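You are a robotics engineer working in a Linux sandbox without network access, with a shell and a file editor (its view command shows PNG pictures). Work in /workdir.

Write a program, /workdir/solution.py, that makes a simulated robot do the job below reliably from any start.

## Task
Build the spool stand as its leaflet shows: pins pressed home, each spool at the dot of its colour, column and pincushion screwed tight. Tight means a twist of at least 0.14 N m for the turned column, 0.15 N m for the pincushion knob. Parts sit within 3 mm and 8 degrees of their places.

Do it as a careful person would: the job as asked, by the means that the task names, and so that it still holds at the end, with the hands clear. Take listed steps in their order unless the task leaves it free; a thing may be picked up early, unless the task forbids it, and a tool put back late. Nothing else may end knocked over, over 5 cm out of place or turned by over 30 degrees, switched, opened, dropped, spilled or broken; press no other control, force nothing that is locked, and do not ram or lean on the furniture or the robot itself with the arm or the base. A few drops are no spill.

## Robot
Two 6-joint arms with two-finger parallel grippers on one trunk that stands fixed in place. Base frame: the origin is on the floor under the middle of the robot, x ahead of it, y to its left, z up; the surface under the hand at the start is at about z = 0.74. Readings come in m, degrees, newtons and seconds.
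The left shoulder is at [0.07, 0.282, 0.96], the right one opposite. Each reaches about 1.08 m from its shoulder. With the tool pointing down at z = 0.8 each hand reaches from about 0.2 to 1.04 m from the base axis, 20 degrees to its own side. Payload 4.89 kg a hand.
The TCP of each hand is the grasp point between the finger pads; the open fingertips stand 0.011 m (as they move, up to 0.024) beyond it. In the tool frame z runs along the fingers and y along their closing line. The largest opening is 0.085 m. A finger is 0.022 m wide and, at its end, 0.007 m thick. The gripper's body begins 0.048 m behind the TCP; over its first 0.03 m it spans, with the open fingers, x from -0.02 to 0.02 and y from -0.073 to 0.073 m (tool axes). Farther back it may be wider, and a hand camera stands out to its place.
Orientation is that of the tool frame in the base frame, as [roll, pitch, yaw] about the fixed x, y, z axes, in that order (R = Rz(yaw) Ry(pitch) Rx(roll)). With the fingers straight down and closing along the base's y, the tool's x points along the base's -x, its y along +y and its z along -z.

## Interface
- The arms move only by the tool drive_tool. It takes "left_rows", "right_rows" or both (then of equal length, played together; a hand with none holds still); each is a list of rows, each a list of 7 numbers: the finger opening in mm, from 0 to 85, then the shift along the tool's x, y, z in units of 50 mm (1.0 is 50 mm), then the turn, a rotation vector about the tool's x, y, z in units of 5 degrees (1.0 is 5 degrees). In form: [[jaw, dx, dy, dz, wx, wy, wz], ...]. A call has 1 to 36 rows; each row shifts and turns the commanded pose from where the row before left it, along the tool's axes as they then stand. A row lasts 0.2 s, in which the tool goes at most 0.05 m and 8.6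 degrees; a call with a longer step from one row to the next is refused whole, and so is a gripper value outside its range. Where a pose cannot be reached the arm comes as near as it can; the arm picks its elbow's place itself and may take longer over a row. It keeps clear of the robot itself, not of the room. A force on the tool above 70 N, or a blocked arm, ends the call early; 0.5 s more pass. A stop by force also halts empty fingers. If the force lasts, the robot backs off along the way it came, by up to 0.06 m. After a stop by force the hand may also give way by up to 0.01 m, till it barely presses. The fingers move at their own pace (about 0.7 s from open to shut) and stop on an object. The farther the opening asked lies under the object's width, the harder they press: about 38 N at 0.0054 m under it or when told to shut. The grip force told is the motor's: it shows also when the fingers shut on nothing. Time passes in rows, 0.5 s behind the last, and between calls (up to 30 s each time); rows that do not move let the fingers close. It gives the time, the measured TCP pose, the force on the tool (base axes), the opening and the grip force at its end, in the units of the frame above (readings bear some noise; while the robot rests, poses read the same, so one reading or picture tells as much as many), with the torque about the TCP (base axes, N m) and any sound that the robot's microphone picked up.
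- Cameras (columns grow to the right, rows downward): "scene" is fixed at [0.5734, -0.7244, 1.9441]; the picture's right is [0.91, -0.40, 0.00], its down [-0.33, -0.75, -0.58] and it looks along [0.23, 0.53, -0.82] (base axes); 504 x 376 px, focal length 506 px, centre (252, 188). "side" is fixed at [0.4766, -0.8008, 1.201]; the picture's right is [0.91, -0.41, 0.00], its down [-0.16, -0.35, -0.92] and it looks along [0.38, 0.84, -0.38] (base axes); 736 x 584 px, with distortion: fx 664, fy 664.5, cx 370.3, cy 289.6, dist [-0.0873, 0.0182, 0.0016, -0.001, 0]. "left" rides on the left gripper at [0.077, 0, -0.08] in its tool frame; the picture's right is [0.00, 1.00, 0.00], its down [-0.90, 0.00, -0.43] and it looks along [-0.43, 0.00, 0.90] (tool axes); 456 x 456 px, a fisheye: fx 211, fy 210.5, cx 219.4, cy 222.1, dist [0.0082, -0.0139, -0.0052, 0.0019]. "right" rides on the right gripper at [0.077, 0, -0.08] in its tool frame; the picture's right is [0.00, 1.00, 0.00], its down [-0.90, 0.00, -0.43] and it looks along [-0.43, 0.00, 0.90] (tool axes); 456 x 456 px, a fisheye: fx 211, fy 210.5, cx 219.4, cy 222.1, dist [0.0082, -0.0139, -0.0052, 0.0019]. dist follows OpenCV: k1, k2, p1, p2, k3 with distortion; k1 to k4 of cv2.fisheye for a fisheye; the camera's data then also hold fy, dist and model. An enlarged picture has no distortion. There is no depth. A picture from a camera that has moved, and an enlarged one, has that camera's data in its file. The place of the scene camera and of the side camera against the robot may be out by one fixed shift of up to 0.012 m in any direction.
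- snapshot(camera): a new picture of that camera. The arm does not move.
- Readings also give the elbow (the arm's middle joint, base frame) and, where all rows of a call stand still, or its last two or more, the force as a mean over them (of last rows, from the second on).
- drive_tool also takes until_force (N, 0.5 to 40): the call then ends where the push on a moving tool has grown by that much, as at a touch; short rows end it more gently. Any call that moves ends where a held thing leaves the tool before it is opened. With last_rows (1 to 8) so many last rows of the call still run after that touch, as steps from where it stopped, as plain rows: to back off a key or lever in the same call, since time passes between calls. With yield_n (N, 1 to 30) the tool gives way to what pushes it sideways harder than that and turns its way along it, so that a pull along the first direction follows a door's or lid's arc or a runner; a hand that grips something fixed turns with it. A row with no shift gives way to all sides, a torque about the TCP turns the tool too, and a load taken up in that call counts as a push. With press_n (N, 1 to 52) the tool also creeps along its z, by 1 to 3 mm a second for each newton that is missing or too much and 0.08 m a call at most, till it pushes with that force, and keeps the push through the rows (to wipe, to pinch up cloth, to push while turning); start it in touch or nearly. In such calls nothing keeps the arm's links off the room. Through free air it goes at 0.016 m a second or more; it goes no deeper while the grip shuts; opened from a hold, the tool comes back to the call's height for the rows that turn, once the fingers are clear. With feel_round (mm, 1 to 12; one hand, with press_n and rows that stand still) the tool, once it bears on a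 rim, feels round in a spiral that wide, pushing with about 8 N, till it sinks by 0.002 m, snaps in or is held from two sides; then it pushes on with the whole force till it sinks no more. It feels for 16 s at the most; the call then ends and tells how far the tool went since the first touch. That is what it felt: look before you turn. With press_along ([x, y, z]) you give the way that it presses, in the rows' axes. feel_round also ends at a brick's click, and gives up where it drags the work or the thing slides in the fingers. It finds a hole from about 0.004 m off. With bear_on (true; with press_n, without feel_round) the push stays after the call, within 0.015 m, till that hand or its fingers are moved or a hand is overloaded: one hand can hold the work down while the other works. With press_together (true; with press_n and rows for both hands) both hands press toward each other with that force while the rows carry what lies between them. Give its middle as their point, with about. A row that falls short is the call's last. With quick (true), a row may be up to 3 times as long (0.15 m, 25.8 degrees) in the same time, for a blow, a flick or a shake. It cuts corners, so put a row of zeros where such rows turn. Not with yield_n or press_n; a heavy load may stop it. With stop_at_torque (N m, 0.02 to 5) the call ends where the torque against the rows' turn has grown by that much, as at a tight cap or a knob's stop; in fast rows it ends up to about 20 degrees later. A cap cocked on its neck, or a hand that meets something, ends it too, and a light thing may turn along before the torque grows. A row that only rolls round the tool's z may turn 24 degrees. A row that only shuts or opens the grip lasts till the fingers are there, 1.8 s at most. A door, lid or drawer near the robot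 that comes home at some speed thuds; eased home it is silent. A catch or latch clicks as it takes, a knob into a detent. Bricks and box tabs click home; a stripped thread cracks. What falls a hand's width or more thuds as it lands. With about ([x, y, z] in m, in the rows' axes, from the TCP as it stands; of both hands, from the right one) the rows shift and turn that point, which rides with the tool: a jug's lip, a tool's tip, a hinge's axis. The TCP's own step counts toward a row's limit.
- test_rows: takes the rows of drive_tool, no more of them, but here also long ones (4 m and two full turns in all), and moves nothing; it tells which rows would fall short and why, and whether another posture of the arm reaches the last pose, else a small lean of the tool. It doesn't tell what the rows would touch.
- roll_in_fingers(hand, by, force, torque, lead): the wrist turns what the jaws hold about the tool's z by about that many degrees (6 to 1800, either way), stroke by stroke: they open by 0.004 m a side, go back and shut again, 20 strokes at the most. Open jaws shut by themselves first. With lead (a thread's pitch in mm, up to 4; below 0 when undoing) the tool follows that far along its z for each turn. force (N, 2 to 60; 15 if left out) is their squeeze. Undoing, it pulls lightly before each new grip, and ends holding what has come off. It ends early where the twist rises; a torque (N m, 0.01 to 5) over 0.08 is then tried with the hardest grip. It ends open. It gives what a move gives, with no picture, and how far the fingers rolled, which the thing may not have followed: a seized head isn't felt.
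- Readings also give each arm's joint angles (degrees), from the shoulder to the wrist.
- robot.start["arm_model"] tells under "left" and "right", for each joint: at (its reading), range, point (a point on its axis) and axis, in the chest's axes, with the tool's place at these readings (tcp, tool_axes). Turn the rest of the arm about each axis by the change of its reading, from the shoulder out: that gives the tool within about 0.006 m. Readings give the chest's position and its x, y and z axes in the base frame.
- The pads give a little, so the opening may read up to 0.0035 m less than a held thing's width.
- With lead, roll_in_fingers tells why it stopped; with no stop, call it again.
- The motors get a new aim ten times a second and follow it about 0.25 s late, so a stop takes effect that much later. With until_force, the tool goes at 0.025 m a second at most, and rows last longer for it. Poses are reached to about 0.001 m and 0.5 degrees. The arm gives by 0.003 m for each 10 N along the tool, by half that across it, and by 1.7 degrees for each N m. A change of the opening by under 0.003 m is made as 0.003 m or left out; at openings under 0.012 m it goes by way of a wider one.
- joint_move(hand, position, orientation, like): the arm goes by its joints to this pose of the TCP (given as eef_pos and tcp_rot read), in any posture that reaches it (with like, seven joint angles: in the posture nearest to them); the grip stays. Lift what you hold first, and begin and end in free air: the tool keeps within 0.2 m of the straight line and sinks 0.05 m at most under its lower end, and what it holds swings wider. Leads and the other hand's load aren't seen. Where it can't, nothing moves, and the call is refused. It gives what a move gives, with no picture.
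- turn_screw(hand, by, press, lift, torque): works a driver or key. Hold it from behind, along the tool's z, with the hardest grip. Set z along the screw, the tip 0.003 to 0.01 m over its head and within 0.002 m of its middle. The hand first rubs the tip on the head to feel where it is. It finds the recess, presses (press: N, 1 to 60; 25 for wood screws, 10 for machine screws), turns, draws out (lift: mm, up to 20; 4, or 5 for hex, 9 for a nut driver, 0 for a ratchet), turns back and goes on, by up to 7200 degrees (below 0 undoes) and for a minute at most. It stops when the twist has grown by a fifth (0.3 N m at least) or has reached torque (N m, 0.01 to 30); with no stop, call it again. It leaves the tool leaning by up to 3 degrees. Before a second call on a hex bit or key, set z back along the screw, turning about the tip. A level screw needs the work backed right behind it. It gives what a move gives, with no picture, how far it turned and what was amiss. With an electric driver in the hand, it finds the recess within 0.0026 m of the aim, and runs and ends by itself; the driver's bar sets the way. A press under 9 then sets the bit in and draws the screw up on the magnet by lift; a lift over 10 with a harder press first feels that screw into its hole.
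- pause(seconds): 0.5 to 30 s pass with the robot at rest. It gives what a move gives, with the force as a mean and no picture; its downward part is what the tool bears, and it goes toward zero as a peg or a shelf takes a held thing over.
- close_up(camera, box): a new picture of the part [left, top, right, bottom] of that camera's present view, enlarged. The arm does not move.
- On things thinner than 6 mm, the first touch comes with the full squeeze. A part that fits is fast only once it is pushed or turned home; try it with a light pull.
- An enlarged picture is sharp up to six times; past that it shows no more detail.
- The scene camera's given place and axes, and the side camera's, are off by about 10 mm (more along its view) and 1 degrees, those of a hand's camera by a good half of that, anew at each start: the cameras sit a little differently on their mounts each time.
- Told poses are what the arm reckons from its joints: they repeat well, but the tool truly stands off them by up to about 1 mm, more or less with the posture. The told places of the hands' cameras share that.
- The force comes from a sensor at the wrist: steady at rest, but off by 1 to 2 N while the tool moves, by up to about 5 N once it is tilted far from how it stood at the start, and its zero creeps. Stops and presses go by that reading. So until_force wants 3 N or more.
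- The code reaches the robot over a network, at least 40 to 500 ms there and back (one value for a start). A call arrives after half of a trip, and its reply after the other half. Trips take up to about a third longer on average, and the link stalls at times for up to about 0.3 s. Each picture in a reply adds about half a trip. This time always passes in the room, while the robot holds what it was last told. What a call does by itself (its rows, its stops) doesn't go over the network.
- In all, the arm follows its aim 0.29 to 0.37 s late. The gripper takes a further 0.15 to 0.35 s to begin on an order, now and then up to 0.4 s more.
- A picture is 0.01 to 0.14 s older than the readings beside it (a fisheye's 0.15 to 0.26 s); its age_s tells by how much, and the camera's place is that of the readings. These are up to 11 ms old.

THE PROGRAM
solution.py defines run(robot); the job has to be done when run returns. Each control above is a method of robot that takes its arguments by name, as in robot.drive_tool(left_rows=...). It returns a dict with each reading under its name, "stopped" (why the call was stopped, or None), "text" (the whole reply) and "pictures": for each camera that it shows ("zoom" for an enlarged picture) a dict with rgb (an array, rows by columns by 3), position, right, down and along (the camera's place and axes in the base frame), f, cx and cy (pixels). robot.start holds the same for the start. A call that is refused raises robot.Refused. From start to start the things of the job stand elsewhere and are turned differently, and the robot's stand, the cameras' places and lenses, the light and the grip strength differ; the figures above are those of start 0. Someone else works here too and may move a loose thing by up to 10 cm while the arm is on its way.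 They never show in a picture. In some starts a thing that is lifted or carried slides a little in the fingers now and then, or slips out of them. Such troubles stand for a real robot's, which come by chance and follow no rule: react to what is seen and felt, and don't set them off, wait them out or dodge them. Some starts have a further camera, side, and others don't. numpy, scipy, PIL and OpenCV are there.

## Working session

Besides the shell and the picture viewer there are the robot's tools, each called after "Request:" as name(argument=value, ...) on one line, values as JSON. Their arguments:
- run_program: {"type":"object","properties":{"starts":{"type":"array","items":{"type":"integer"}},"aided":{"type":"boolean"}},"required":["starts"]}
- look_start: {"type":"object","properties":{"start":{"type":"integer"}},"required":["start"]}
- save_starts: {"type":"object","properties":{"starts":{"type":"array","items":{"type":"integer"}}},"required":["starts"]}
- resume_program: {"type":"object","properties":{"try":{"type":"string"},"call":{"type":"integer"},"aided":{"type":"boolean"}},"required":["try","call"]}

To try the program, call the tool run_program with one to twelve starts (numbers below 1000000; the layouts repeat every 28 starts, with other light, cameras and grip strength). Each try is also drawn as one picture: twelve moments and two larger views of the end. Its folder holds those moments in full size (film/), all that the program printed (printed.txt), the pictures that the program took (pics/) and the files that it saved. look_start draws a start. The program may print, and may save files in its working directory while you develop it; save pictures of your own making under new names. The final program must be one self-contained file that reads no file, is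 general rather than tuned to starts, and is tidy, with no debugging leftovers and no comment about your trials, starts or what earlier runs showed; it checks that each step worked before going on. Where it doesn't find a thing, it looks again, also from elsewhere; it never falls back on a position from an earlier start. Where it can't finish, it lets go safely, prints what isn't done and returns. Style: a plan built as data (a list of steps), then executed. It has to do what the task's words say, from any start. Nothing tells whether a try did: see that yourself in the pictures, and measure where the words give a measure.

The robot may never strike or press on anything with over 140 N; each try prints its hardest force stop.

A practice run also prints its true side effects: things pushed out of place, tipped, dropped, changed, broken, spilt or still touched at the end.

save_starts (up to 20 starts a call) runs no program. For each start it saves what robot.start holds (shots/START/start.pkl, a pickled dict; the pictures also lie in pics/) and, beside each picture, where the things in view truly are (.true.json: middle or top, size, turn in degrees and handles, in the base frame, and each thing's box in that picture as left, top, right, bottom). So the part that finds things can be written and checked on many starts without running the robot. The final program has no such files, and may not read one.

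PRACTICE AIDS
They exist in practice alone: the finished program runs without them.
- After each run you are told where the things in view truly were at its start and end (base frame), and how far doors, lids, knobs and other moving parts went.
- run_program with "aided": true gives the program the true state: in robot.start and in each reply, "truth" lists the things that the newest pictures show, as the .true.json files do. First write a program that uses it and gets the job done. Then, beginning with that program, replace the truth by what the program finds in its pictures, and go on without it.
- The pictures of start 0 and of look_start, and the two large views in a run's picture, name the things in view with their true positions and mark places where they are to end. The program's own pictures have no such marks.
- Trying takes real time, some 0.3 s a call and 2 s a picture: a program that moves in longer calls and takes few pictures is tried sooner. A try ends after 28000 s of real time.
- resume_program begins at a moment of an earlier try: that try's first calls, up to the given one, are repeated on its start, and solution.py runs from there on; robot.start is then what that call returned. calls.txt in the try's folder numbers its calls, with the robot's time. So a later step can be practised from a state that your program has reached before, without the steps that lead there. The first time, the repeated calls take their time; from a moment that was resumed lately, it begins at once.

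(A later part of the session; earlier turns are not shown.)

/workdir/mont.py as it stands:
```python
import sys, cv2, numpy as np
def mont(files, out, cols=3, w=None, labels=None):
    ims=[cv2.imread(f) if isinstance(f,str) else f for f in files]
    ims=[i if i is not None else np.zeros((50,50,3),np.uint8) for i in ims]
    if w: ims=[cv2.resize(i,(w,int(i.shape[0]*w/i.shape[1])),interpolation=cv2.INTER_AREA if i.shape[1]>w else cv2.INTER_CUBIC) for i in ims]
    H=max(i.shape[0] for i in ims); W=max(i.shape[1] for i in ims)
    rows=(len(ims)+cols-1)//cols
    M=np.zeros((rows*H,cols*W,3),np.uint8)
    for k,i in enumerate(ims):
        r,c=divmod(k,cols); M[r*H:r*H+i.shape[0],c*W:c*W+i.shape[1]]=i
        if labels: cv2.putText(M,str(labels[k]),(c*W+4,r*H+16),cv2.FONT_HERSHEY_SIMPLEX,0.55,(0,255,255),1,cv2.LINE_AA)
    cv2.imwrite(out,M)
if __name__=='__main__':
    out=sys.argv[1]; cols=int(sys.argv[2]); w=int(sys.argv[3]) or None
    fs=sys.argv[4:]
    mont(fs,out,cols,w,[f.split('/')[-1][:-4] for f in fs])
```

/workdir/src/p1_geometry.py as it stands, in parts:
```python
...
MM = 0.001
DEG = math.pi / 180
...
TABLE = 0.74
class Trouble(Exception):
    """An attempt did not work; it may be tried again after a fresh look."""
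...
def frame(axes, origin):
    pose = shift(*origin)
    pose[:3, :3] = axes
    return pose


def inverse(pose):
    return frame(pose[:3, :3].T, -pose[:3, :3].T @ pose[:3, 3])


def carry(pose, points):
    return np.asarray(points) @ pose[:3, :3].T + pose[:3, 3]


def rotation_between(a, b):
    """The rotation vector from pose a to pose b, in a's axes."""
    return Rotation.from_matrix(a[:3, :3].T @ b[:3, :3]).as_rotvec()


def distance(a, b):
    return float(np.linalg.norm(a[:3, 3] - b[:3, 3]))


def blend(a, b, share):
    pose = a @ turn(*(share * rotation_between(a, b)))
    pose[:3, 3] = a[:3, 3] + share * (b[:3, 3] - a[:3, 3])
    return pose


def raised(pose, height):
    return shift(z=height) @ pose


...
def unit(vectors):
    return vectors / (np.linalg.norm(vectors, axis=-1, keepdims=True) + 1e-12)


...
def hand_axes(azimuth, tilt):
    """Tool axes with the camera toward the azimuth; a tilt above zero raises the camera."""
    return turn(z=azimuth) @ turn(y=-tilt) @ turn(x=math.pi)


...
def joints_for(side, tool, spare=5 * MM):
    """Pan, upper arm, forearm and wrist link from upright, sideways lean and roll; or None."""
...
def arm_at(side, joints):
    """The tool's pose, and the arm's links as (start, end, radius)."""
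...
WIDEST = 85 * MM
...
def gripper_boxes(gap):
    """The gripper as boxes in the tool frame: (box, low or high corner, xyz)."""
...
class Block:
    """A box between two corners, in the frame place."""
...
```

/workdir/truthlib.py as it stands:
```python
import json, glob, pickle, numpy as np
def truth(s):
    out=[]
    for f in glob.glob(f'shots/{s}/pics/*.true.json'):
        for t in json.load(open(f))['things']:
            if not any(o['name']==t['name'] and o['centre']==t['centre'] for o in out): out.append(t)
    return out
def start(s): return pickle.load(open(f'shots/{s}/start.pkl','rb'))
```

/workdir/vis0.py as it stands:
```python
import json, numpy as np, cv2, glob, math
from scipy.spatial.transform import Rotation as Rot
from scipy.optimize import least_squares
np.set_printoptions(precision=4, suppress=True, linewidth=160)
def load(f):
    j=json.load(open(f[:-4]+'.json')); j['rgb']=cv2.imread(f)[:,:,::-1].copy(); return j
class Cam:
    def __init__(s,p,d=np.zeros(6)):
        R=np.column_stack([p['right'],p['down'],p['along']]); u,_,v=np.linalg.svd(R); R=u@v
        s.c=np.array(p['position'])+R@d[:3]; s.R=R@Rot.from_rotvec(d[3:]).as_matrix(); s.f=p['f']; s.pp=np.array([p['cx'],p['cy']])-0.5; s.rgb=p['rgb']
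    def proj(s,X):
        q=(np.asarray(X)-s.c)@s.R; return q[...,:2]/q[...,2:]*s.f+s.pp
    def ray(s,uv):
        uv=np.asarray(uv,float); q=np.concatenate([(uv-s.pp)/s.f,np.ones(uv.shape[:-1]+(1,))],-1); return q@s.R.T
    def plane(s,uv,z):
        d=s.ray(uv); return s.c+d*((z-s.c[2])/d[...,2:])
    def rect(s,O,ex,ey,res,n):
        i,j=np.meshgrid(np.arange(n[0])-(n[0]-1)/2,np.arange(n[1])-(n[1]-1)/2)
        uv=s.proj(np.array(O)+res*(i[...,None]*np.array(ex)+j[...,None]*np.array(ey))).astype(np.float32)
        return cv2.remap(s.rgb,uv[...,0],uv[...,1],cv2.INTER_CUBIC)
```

View /workdir/start0/pics/000_side.png

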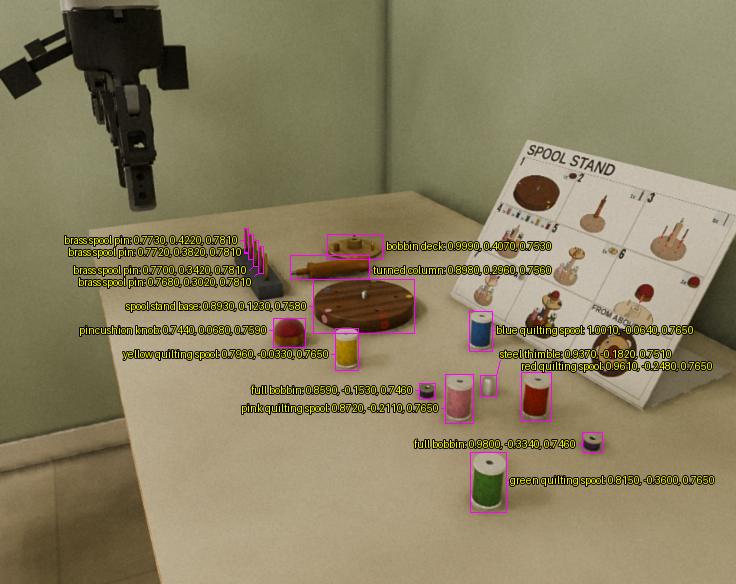

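```bash
cd /workdir && python3 -c "
from truthlib import *
for t in truth(0): print({k:v for k,v in t.items() if k not in ('box',)})
s=start(0); print(s.keys()); print({k:(v if k!='rgb' else v.shape) for k,v in s['pictures']['left'].items()})
"; ls runs/005_start7/pics | head -30; cat runs/005_start7/pics/005_zoom.json; cat ba0.py
```

```text
{'name': 'spool stand base', 'centre': [0.893, 0.123, 0.758], 'size': [0.168, 0.168, 0.037], 'yaw': -1.0, 'tilt': 0, 'foot_top_z': [0.74, 0.777]}
{'name': 'red quilting spool', 'centre': [0.961, -0.248, 0.765], 'size': [0.032, 0.032, 0.05], 'yaw': -79.0, 'tilt': 0, 'foot_top_z': [0.74, 0.79]}
{'name': 'yellow quilting spool', 'centre': [0.796, -0.033, 0.765], 'size': [0.032, 0.032, 0.05], 'yaw': -30.0, 'tilt': 0, 'foot_top_z': [0.74, 0.79]}
{'name': 'green quilting spool', 'centre': [0.815, -0.36, 0.765], 'size': [0.032, 0.032, 0.05], 'yaw': 114.0, 'tilt': 0, 'foot_top_z': [0.74, 0.79]}
{'name': 'blue quilting spool', 'centre': [1.001, -0.064, 0.765], 'size': [0.032, 0.032, 0.05], 'yaw': 19.0, 'tilt': 0, 'foot_top_z': [0.74, 0.79]}
{'name': 'pink quilting spool', 'centre': [0.872, -0.211, 0.765], 'size': [0.032, 0.032, 0.05], 'yaw': 103.0, 'tilt': 0, 'foot_top_z': [0.74, 0.79]}
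{'name': 'bobbin deck', 'centre': [0.999, 0.407, 0.753], 'size': [0.116, 0.116, 0.026], 'yaw': -83.0, 'tilt': 0, 'foot_top_z': [0.74, 0.766]}
{'name': 'steel thimble', 'centre': [0.937, -0.182, 0.751], 'size': [0.019, 0.019, 0.023], 'yaw': 77.0, 'tilt': 0, 'foot_top_z': [0.74, 0.763]}
{'name': 'full bobbin', 'centre': [0.859, -0.153, 0.746], 'size': [0.021, 0.021, 0.012], 'yaw': 53.0, 'tilt': 0, 'foot_top_z': [0.74, 0.752]}
{'name': 'full bobbin', 'centre': [0.98, -0.334, 0.746], 'size': [0.021, 0.021, 0.012], 'yaw': 164.0, 'tilt': 0, 'foot_top_z': [0.74, 0.752]}
{'name': 'turned column', 'centre': [0.898, 0.296, 0.756], 'size': [0.032, 0.032, 0.152], 'yaw': 153.0, 'tilt': 90, 'foot_top_z': [0.74, 0.772]}
{'name': 'pincushion knob', 'centre': [0.744, 0.068, 0.759], 'size': [0.048, 0.048, 0.038], 'yaw': -40.0, 'tilt': 0, 'foot_top_z': [0.74, 0.777]}
{'name': 'brass spool pin', 'centre': [0.773, 0.422, 0.781], 'size': [0.006, 0.006, 0.07], 'yaw': 178.0, 'tilt': 0, 'foot_top_z': [0.746, 0.816]}
{'name': 'brass spool pin', 'centre': [0.772, 0.382, 0.781], 'size': [0.006, 0.006, 0.07], 'yaw': 178.0, 'tilt': 0, 'foot_top_z': [0.746, 0.816]}
{'name': 'brass spool pin', 'centre': [0.77, 0.342, 0.781], 'size': [0.006, 0.006, 0.07], 'yaw': 178.0, 'tilt': 0, 'foot_top_z': [0.746, 0.816]}
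{'name': 'brass spool pin', 'centre': [0.768, 0.302, 0.781], 'size': [0.006, 0.006, 0.07], 'yaw': 178.0, 'tilt': 0, 'foot_top_z': [0.746, 0.816]}
dict_keys(['stopped', 'text', 't', 'left_eef_pos', 'left_tcp_rot', 'left_ft_force', 'left_ft_torque', 'left_finger_gap', 'left_grip_force', 'left_joint angles', 'left_elbow', 'right_eef_pos', 'right_tcp_rot', 'right_ft_force', 'right_ft_torque', 'right_finger_gap', 'right_grip_force', 'right_joint angles', 'right_elbow', 'chest position', 'chest axes', 'pictures', 'arm_model'])
{'position': array([0.4554, 0.3204, 1.1455]), 'right': array([ 0.004 ,  1.    , -0.0015]), 'down': array([ 0.9031, -0.003 ,  0.4296]), 'along': array([ 0.4296, -0.003 , -0.9031]), 'f': 211.0, 'cx': 219.4, 'cy': 222.1, 'fy': 210.5, 'dist': array([ 0.0082, -0.0139, -0.0052,  0.0019]), 'model': 'fisheye', 'age_s': 0.247, 'rgb': (456, 456, 3)}
000_left.json
000_left.png
000_right.json
000_right.png
000_scene.json
000_scene.png
000_side.json
000_side.png
005_zoom.json
005_zoom.png
009_zoom.json
009_zoom.png
013_zoom.json
013_zoom.png
017_zoom.json
017_zoom.png
021_zoom.json
021_zoom.png
024_zoom.json
024_zoom.png
028_zoom.json
028_zoom.png
032_zoom.json
032_zoom.png
036_zoom.json
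036_zoom.png
041_zoom.json
041_zoom.png
044_zoom.json
044_zoom.png
{"position": [0.6046, 0.0023, 0.9902], "right": [0.0003, 1.0, 0.0004], "down": [0.9028, -0.0004, 0.4302], "along": [0.4302, 0.0003, -0.9028], "f": 571.0, "cx": 230.9, "cy": 229.8, "age_s": 0.221}from vis0 import *
import pickle
d='runs/005_start7/pics/'
views={'left':[5,9,13,17,21,24,28,32],'right':[79,83,86,90,94,98,101,105]}
C=np.array([0.711,0.001,0.764])
obs=[]
for h,vs in views.items():
    for v in vs:
        p=load(d+'%03d_zoom.png'%v); c=Cam(p)
        res=0.0002; im=c.rect(C,[1,0,0],[0,1,0],res,(1100,1100))
        hsv=cv2.cvtColor(cv2.GaussianBlur(im,(0,0),1.5),cv2.COLOR_RGB2HSV); H,S,V=[hsv[...,i].astype(int) for i in range(3)]
        masks=dict(blue=(H>95)&(H<125)&(S>60),green=(H>35)&(H<75)&(S>90)&(V>70),yellow=(H>19)&(H<30)&(S>150)&(V>140),red=((H<9)|(H>175))&(S>205)&(V>110),pink=((H<6)|(H>160))&(S<130)&(S>40)&(V>150),hole=V<45)
        pts={}
        for k,m in masks.items():
            n,lab,st,ce=cv2.connectedComponentsWithStats(m.astype(np.uint8))
            ids=sorted(range(1,n),key=lambda i:-st[i,4]/(st[i,2]*st[i,3])*min(st[i,2],st[i,3])**2)
            if k!='hole' and not ids: print('missing',k)
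            if k!='hole': pts[k]=C+np.r_[(ce[ids[0]]-549.5)*res,0]
        # subpixel: radial edges
        out={}
        img=c.rgb.astype(np.float32)
        for k,X in pts.items():
            for it in range(3):
                a=np.linspace(0,2*np.pi,40,endpoint=False); rr=np.linspace(0.0035,0.0075,41)
                P=X+np.stack([np.cos(a)[:,None]*rr,np.sin(a)[:,None]*rr,np.zeros((40,41))],-1)
                uv=c.proj(P).astype(np.float32); pr=cv2.remap(img,uv[...,0],uv[...,1],cv2.INTER_CUBIC)
                g=np.linalg.norm(np.gradient(cv2.GaussianBlur(pr,(7,1),1.5),axis=1),axis=-1); g=np.maximum(g-0.6*g.max(1,keepdims=True),0)
                r=(g*rr).sum(1)/g.sum(1)
                s=least_squares(lambda x:(x[0]*np.cos(a)+x[1]*np.sin(a)+x[2]-r)*1e3,[0,0,0.005],loss='cauchy',f_scale=0.1).x
                X=X+[s[0],s[1],0]
            out[k]=c.proj(X)
        obs.append((h,p,out)); print(v,round(s[2]*1000,2),end='; ')
cols=['red','yellow','green','blue','pink']
def res(x,pp=False):
    o=[]
    for n,(h,p,out) in enumerate(obs):
        c=Cam(p,x[:6] if h=='left' else x[6:12]); off=x[17:20] if h=='right' else 0
        a=x[15]+np.arange(5)*2*np.pi/5
        X=x[12:15]+off+x[16]*np.stack([np.cos(a),np.sin(a),0*a],1)
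        e=c.proj(X)-np.array([out[k] for k in cols]); o.append(e.ravel())
        if pp: print(h,(e.mean(0)*np.linalg.norm(c.c-C)/c.f*1000).round(2),(e-e.mean(0)).std().round(2))
    return np.concatenate(o)
for (h,p,out) in obs[:1]:
    c=Cam(p)
    print({k:np.degrees(np.arctan2(*(c.plane(v,0.764)-C)[1::-1])).round() for k,v in out.items()})
x0=np.r_[np.zeros(12),C,-0.5,0.075,0,0,0]
s=least_squares(res,x0,x_scale=0.001); x=s.x; res(x,True)
print('left',x[:3]*1000,np.degrees(x[3:6]),'right',x[6:9]*1000,np.degrees(x[9:12]),x[12:15],np.degrees(x[15]),x[16],x[17:]*1000)
pickle.dump(dict(left=x[:6],right=x[6:12],x=x),open('tmp/cal7.pkl','wb'))
```

```bash
cd /workdir && cat > src/p2_vision.py <<'EOF'


# ---------------------------------------------------------------- pictures

def camera_pose(picture):
    axes = np.column_stack([picture["right"], picture["down"], picture["along"]])
    return frame(Rotation.from_matrix(axes).as_matrix(), picture["position"])


def bodies_of(shape, pose):
    return [(solid, pose @ solid.place) for solid in shape.solids]


class View:
    """An enlarged picture of a hand camera, with the gripper as it stood in it."""

    def __init__(self, picture, hand):
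        self.hand, self.rgb, self.f = hand, picture["rgb"], picture["f"]
        self.centre = np.array([picture["cx"], picture["cy"]]) - 0.5
        self.size = np.array(self.rgb.shape[1::-1])
        self.told = camera_pose(picture)
        self.fingers = [(Block(low / MM - 1, high / MM + 1), hand.tool) for low, high in gripper_boxes(hand.gap)[:9]]

    @property
    def pose(self):
        return raised(self.told, self.hand.height_error) @ self.hand.lens_error

    def project(self, points, pose=None):
        local = carry(inverse(self.pose if pose is None else pose), points)
        return local[..., :2] / np.maximum(local[..., 2:], MM) * self.f + self.centre
EOF
cat > src/p3_hand.py <<'EOF'


# ---------------------------------------------------------------- room to move

def box_corners(boxes):
    picks = np.array(list(itertools.product((0, 1), repeat=3)))
    return boxes[:, picks, np.arange(3)].reshape(-1, 3)


def clearance(tool, boxes, cloud, floor=TABLE, links=()):
    """The least distance of boxes in the tool frame, and of the arm's links, from a cloud and a floor."""
    least = carry(tool, box_corners(boxes))[:, 2].min() - floor
    local = carry(inverse(tool), cloud)
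    local = local[((local > boxes.min((0, 1)) - 30 * MM) & (local < boxes.max((0, 1)) + 30 * MM)).all(axis=1)]
    if len(local):
        outside = np.maximum(np.maximum(boxes[:, :1] - local, local - boxes[:, 1:]), 0)
        least = min(least, math.sqrt((outside ** 2).sum(axis=-1).min()))
    for start, end, radius in links:
        lowest = min(start[2], end[2]) - radius - 10 * MM
        least = min(least, lowest - TABLE)
        near = cloud[cloud[:, 2] > lowest - 30 * MM] - start
        if len(near):
            link = end - start
            nearest = np.clip(near @ link / (link @ link), 0, 1)[:, None] * link
            least = min(least, np.linalg.norm(near - nearest, axis=1).min() - radius - 10 * MM)
    return least


def ladder(side, tool):
    """Postures that rise from this pose, straight up as far as the arm reaches."""
    rungs = [joints_for(side, tool, spare=0)]
    if rungs[0] is None:
        raise Trouble("a pose is out of reach")
    for _ in range(7):
        higher = joints_for(side, raised(arm_at(side, rungs[-1])[0], 40 * MM))
        rungs.append(rungs[-1] - np.array([0, 0.05, 0.05, 0, 0, 0]) if higher is None else higher)
    return rungs


def sweep(side, first, last, step):
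    """The arm on its way between two postures, at most a step and 8 degrees at a time."""
    count = 1
    while True:
        arms = [arm_at(side, joints) for joints in np.linspace(first, last, count + 1)]
        longest = max(max(distance(a, b) / step, np.linalg.norm(rotation_between(a, b)) / (8 * DEG))
                      for (a, _), (b, _) in zip(arms, arms[1:]))
        if longest <= 1 and np.abs(last - first).max() <= count * 12 * DEG:
            return arms[1:]
        count = max(count + 1, math.ceil(count * longest))


def route(side, start, goal, boxes, cloud):
    """Poses that lead up from the start, across above everything, and down to the goal."""
    up, down = ladder(side, start), ladder(side, goal)
    for i, j in sorted(itertools.product(range(len(up)), range(len(down))), key=sum):
        across = [arm_at(side, up[i])] + sweep(side, up[i], down[j], 20 * MM)
        if all(clearance(tool, boxes, cloud, TABLE + 65 * MM, links) > 18 * MM for tool, links in across):
            legs = [up[:i + 1], [up[i], down[j]], down[j::-1]]
            poses = []
            for leg in (leg for leg in legs if len(leg) > 1):
                poses += [tool for a, b in zip(leg, leg[1:]) for tool, _ in sweep(side, a, b, 45 * MM)]
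                poses.append(poses[-1])
            return poses[:-2] + [goal]
    raise Trouble("no free way for the arm")


# ---------------------------------------------------------------- the hands

class Hand:
    """One arm with its gripper and camera.

    tool is the measured pose and aim the commanded one, from which the rows count.
    """

    def __init__(self, robot, name, side):
        self.robot, self.name, self.side = robot, name, side
        self.height_error, self.lens_error = 0.0, np.eye(4)
        self.read(robot.start)
        self.aim, self.arrivals, self.opening = self.tool, 0, WIDEST
        self.fisheye = robot.start["pictures"][name]
        self.mount = inverse(self.tool) @ camera_pose(self.fisheye)
        self.load, self.hold = None, None

    def read(self, reply):
        axes = Rotation.from_euler("xyz", reply[f"{self.name}_tcp_rot"], degrees=True).as_matrix()
        self.tool = raised(frame(axes, reply[f"{self.name}_eef_pos"]), self.height_error)
        self.force = np.array(reply[f"{self.name}_ft_force"], float)
        self.torque = np.array(reply[f"{self.name}_ft_torque"], float)
        self.gap = reply[f"{self.name}_finger_gap"]
        self.heard = str(reply.get("heard") or "")

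    def drive(self, poses, rest=2, free=True, **options):
        """Plays one row for each pose and rests; returns why the robot stopped, or None."""
        poses = [self.aim] + list(poses)
        poses += poses[-1:] * rest
        rows = [[float(value) for value in (self.opening / MM, *((inverse(a) @ b)[:3, 3] / (50 * MM)),
                                            *(rotation_between(a, b) / (5 * DEG)))]
                for a, b in zip(poses, poses[1:])]
        for first in range(0, len(rows), 36):
            reply = self.robot.drive_tool(**{f"{self.name}_rows": rows[first:first + 36]}, **options)
            self.read(reply)
            if reply["stopped"]:
                self.aim, self.arrivals = self.tool, 0
                return reply["stopped"]
        self.aim = poses[-1]
        if free:
            self.arrivals = 1 if distance(self.aim, self.tool) > 2 * MM else min(self.arrivals + 1, 5)
            self.aim = blend(self.aim, self.tool, 1 / self.arrivals)
        return None

    def line(self, goal, step=30 * MM, **options):
        angle = np.linalg.norm(rotation_between(self.aim, goal))
        count = max(1, math.ceil(max(distance(self.aim, goal) / step, angle / (8 * DEG))))
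        return self.drive([blend(self.aim, goal, (k + 1) / count) for k in range(count)], **options)

    def travel(self, goal, cloud):
        boxes = gripper_boxes(max(self.gap, self.opening))
        if self.load:
            points = carry(self.hold, self.load.shape.cloud)
            boxes = np.concatenate([boxes, [[points.min(axis=0), points.max(axis=0)]]])
        stopped = self.drive(route(self.side, self.aim, goal, boxes, cloud))
        if stopped or distance(self.tool, goal) > 8 * MM:
            raise Trouble(f"the {self.name} hand did not arrive ({stopped})")

    def set_opening(self, opening):
        self.opening = min(opening, WIDEST)
        self.drive([], rest=1, free=False)

    def look(self, middle, radius):
        """An enlarged picture of a ball round a point."""
        local = carry(inverse(self.tool @ self.mount @ self.lens_error), middle)
        half = radius * np.linalg.norm(local) / local[2] ** 2
        window = local[:2] / local[2] + half * np.array([[-1, 0], [0, -1], [1, 0], [0, 1]])
        pixels = (unit(window) * np.arctan(np.linalg.norm(window, axis=1, keepdims=True)) * self.fisheye["f"]
                  + [self.fisheye["cx"], self.fisheye["cy"]])
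        box = np.clip(pixels[np.arange(4), [0, 1, 0, 1]], 0, len(self.fisheye["rgb"]))
        reply = self.robot.close_up(camera=self.name, box=[round(value) for value in box])
        return View(reply["pictures"]["zoom"], self)

    def camera_at(self, eye, azimuth, tilt):
        """The tool's pose that puts the camera at the eye."""
        axes = hand_axes(azimuth, tilt)[:3, :3]
        return frame(axes, np.array(eye) - axes @ self.mount[:3, 3])
EOF
cat > exp.py <<'EOF'

import pickle
def run(robot):
    hands=[Hand(robot,'left',1),Hand(robot,'right',-1)]
    out=[]
    for h in hands:
        s=h.side
        h.travel(h.camera_at((0.38,0.26*s,1.22),math.pi,-25*DEG),np.zeros((0,3)))
        for x,r,ys in ((0.62,0.15,(0.46,0.22,-0.02)),(0.86,0.16,(0.46,0.22,-0.02)),(1.1,0.17,(0.46,0.22,-0.02))):
            for y in ys:
                v=h.look(np.array([x,y*s,TABLE+0.02]),r*0.85)
                out.append((h.name,h.tool,h.gap,v.told,v.f,v.centre,v.rgb))
    pickle.dump((out,robot.start.get('truth'),[h.mount for h in hands]),open('survey.pkl','wb'))
    print([round(o[4]) for o in out])
EOF
cat src/p1_geometry.py src/p2_vision.py src/p3_hand.py exp.py > solution.py; python3 -c "import solution"
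```

```text
(no output)
```

Request:
run_program(starts=[1], aided=true)

```text
start 1: the program ran to its end; ended at 15 s after 20 calls; force stops 0; side effects: none; picture: runs/008_start1/film.png
truly, at the start (base frame, m): spool stand base middle [0.84, -0.063, 0.758], turned 175.0 degrees; red quilting spool middle [0.988, -0.328, 0.765], turned -96.0 degrees; yellow quilting spool middle [0.646, -0.235, 0.765], turned 122.0 degrees; green quilting spool middle [0.852, -0.323, 0.765], turned -114.0 degrees; blue quilting spool middle [0.858, -0.267, 0.765], turned -169.0 degrees; pink quilting spool middle [0.735, -0.373, 0.765], turned 137.0 degrees; bobbin deck middle [0.901, 0.353, 0.753], turned 37.0 degrees; steel thimble middle [1.012, -0.196, 0.751], turned 138.0 degrees; full bobbin middle [0.659, -0.115, 0.746], turned -7.0 degrees; full bobbin middle [0.849, -0.416, 0.746], turned 55.0 degrees; turned column middle [1.026, 0.037, 0.756], turned 82.0 degrees; pincushion knob middle [0.845, -0.502, 0.759], turned -28.0 degrees; brass spool pin middle [0.725, 0.254, 0.781], turned -167.0 degrees; brass spool pin middle [0.734, 0.215, 0.781], turned -167.0 degrees; brass spool pin middle [0.743, 0.177, 0.781], turned -167.0 degrees; brass spool pin middle [0.752, 0.138, 0.781], turned -167.0 degrees
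truly, at the end (base frame, m): spool stand base middle [0.84, -0.063, 0.758], turned 175.0 degrees; red quilting spool middle [0.988, -0.328, 0.765], turned -96.0 degrees; yellow quilting spool middle [0.646, -0.235, 0.765], turned 122.0 degrees; green quilting spool middle [0.852, -0.323, 0.765], turned -114.0 degrees; blue quilting spool middle [0.858, -0.267, 0.765], turned -169.0 degrees; pink quilting spool middle [0.735, -0.373, 0.765], turned 137.0 degrees; bobbin deck middle [0.901, 0.353, 0.753], turned 37.0 degrees; steel thimble middle [1.012, -0.196, 0.751], turned 138.0 degrees; full bobbin middle [0.659, -0.115, 0.746], turned -7.0 degrees; full bobbin middle [0.849, -0.416, 0.746], turned 55.0 degrees; turned column middle [1.026, 0.037, 0.756], turned 82.0 degrees; pincushion knob middle [0.845, -0.502, 0.759], turned -28.0 degrees; brass spool pin middle [0.725, 0.254, 0.781], turned -167.0 degrees; brass spool pin middle [0.734, 0.215, 0.781], turned -167.0 degrees; brass spool pin middle [0.743, 0.177, 0.781], turned -167.0 degrees; brass spool pin middle [0.752, 0.138, 0.781], turned -167.0 degrees
[637, 720, 568, 1012, 1082, 957, 1236, 1299, 1203, 635, 721, 561, 1010, 1084, 949, 1255, 1304, 1203]
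```

```bash
cd /workdir; ls runs/008_start1 runs/008_start1/pics | head -60; python3 mont.py tmp/a.png 6 330 runs/008_start1/pics/*_zoom.png
```

```text
runs/008_start1:
calls.txt
film
film.png
pics
printed.txt
solution.py
survey.pkl

runs/008_start1/pics:
000_left.json
000_left.png
000_right.json
000_right.png
000_scene.json
000_scene.png
000_side.json
000_side.png
002_zoom.json
002_zoom.png
003_zoom.json
003_zoom.png
004_zoom.json
004_zoom.png
005_zoom.json
005_zoom.png
006_zoom.json
006_zoom.png
008_zoom.json
008_zoom.png
009_zoom.json
009_zoom.png
010_zoom.json
010_zoom.png
011_zoom.json
011_zoom.png
013_zoom.json
013_zoom.png
015_zoom.json
015_zoom.png
016_zoom.json
016_zoom.png
017_zoom.json
017_zoom.png
018_zoom.json
018_zoom.png
019_zoom.json
019_zoom.png
020_zoom.json
020_zoom.png
021_zoom.json
021_zoom.png
022_zoom.json
022_zoom.png
```

View /workdir/tmp/a.png

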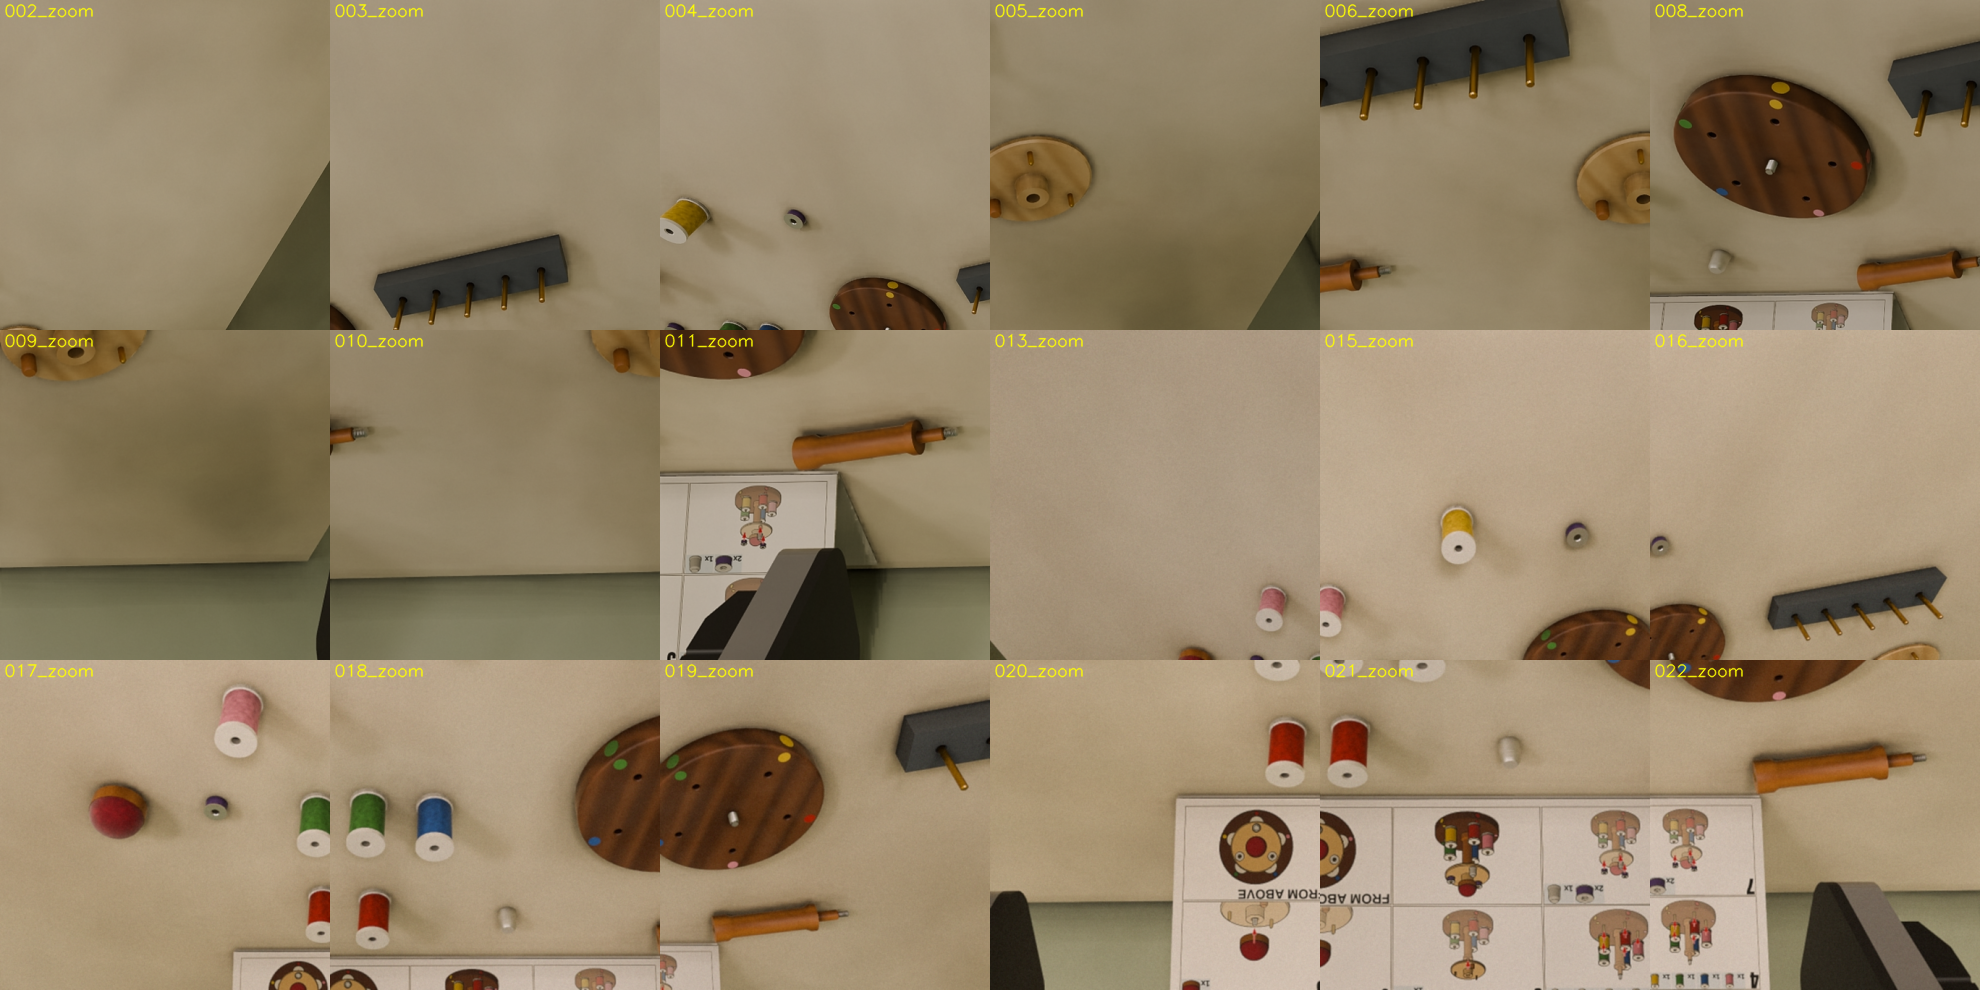

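```bash
cd /workdir && sed -i 's/((0.62,0.15,(0.46,0.22,-0.02)),(0.86,0.16,(0.46,0.22,-0.02)),(1.1,0.17,(0.46,0.22,-0.02)))/((0.62,0.16,(0.45,0.22,-0.01)),(0.84,0.17,(0.45,0.22,-0.01)),(1.05,0.18,(0.45,0.22,-0.01)))/' exp.py && cat src/p1_geometry.py src/p2_vision.py src/p3_hand.py exp.py > solution.py
```

```text
(no output)
```

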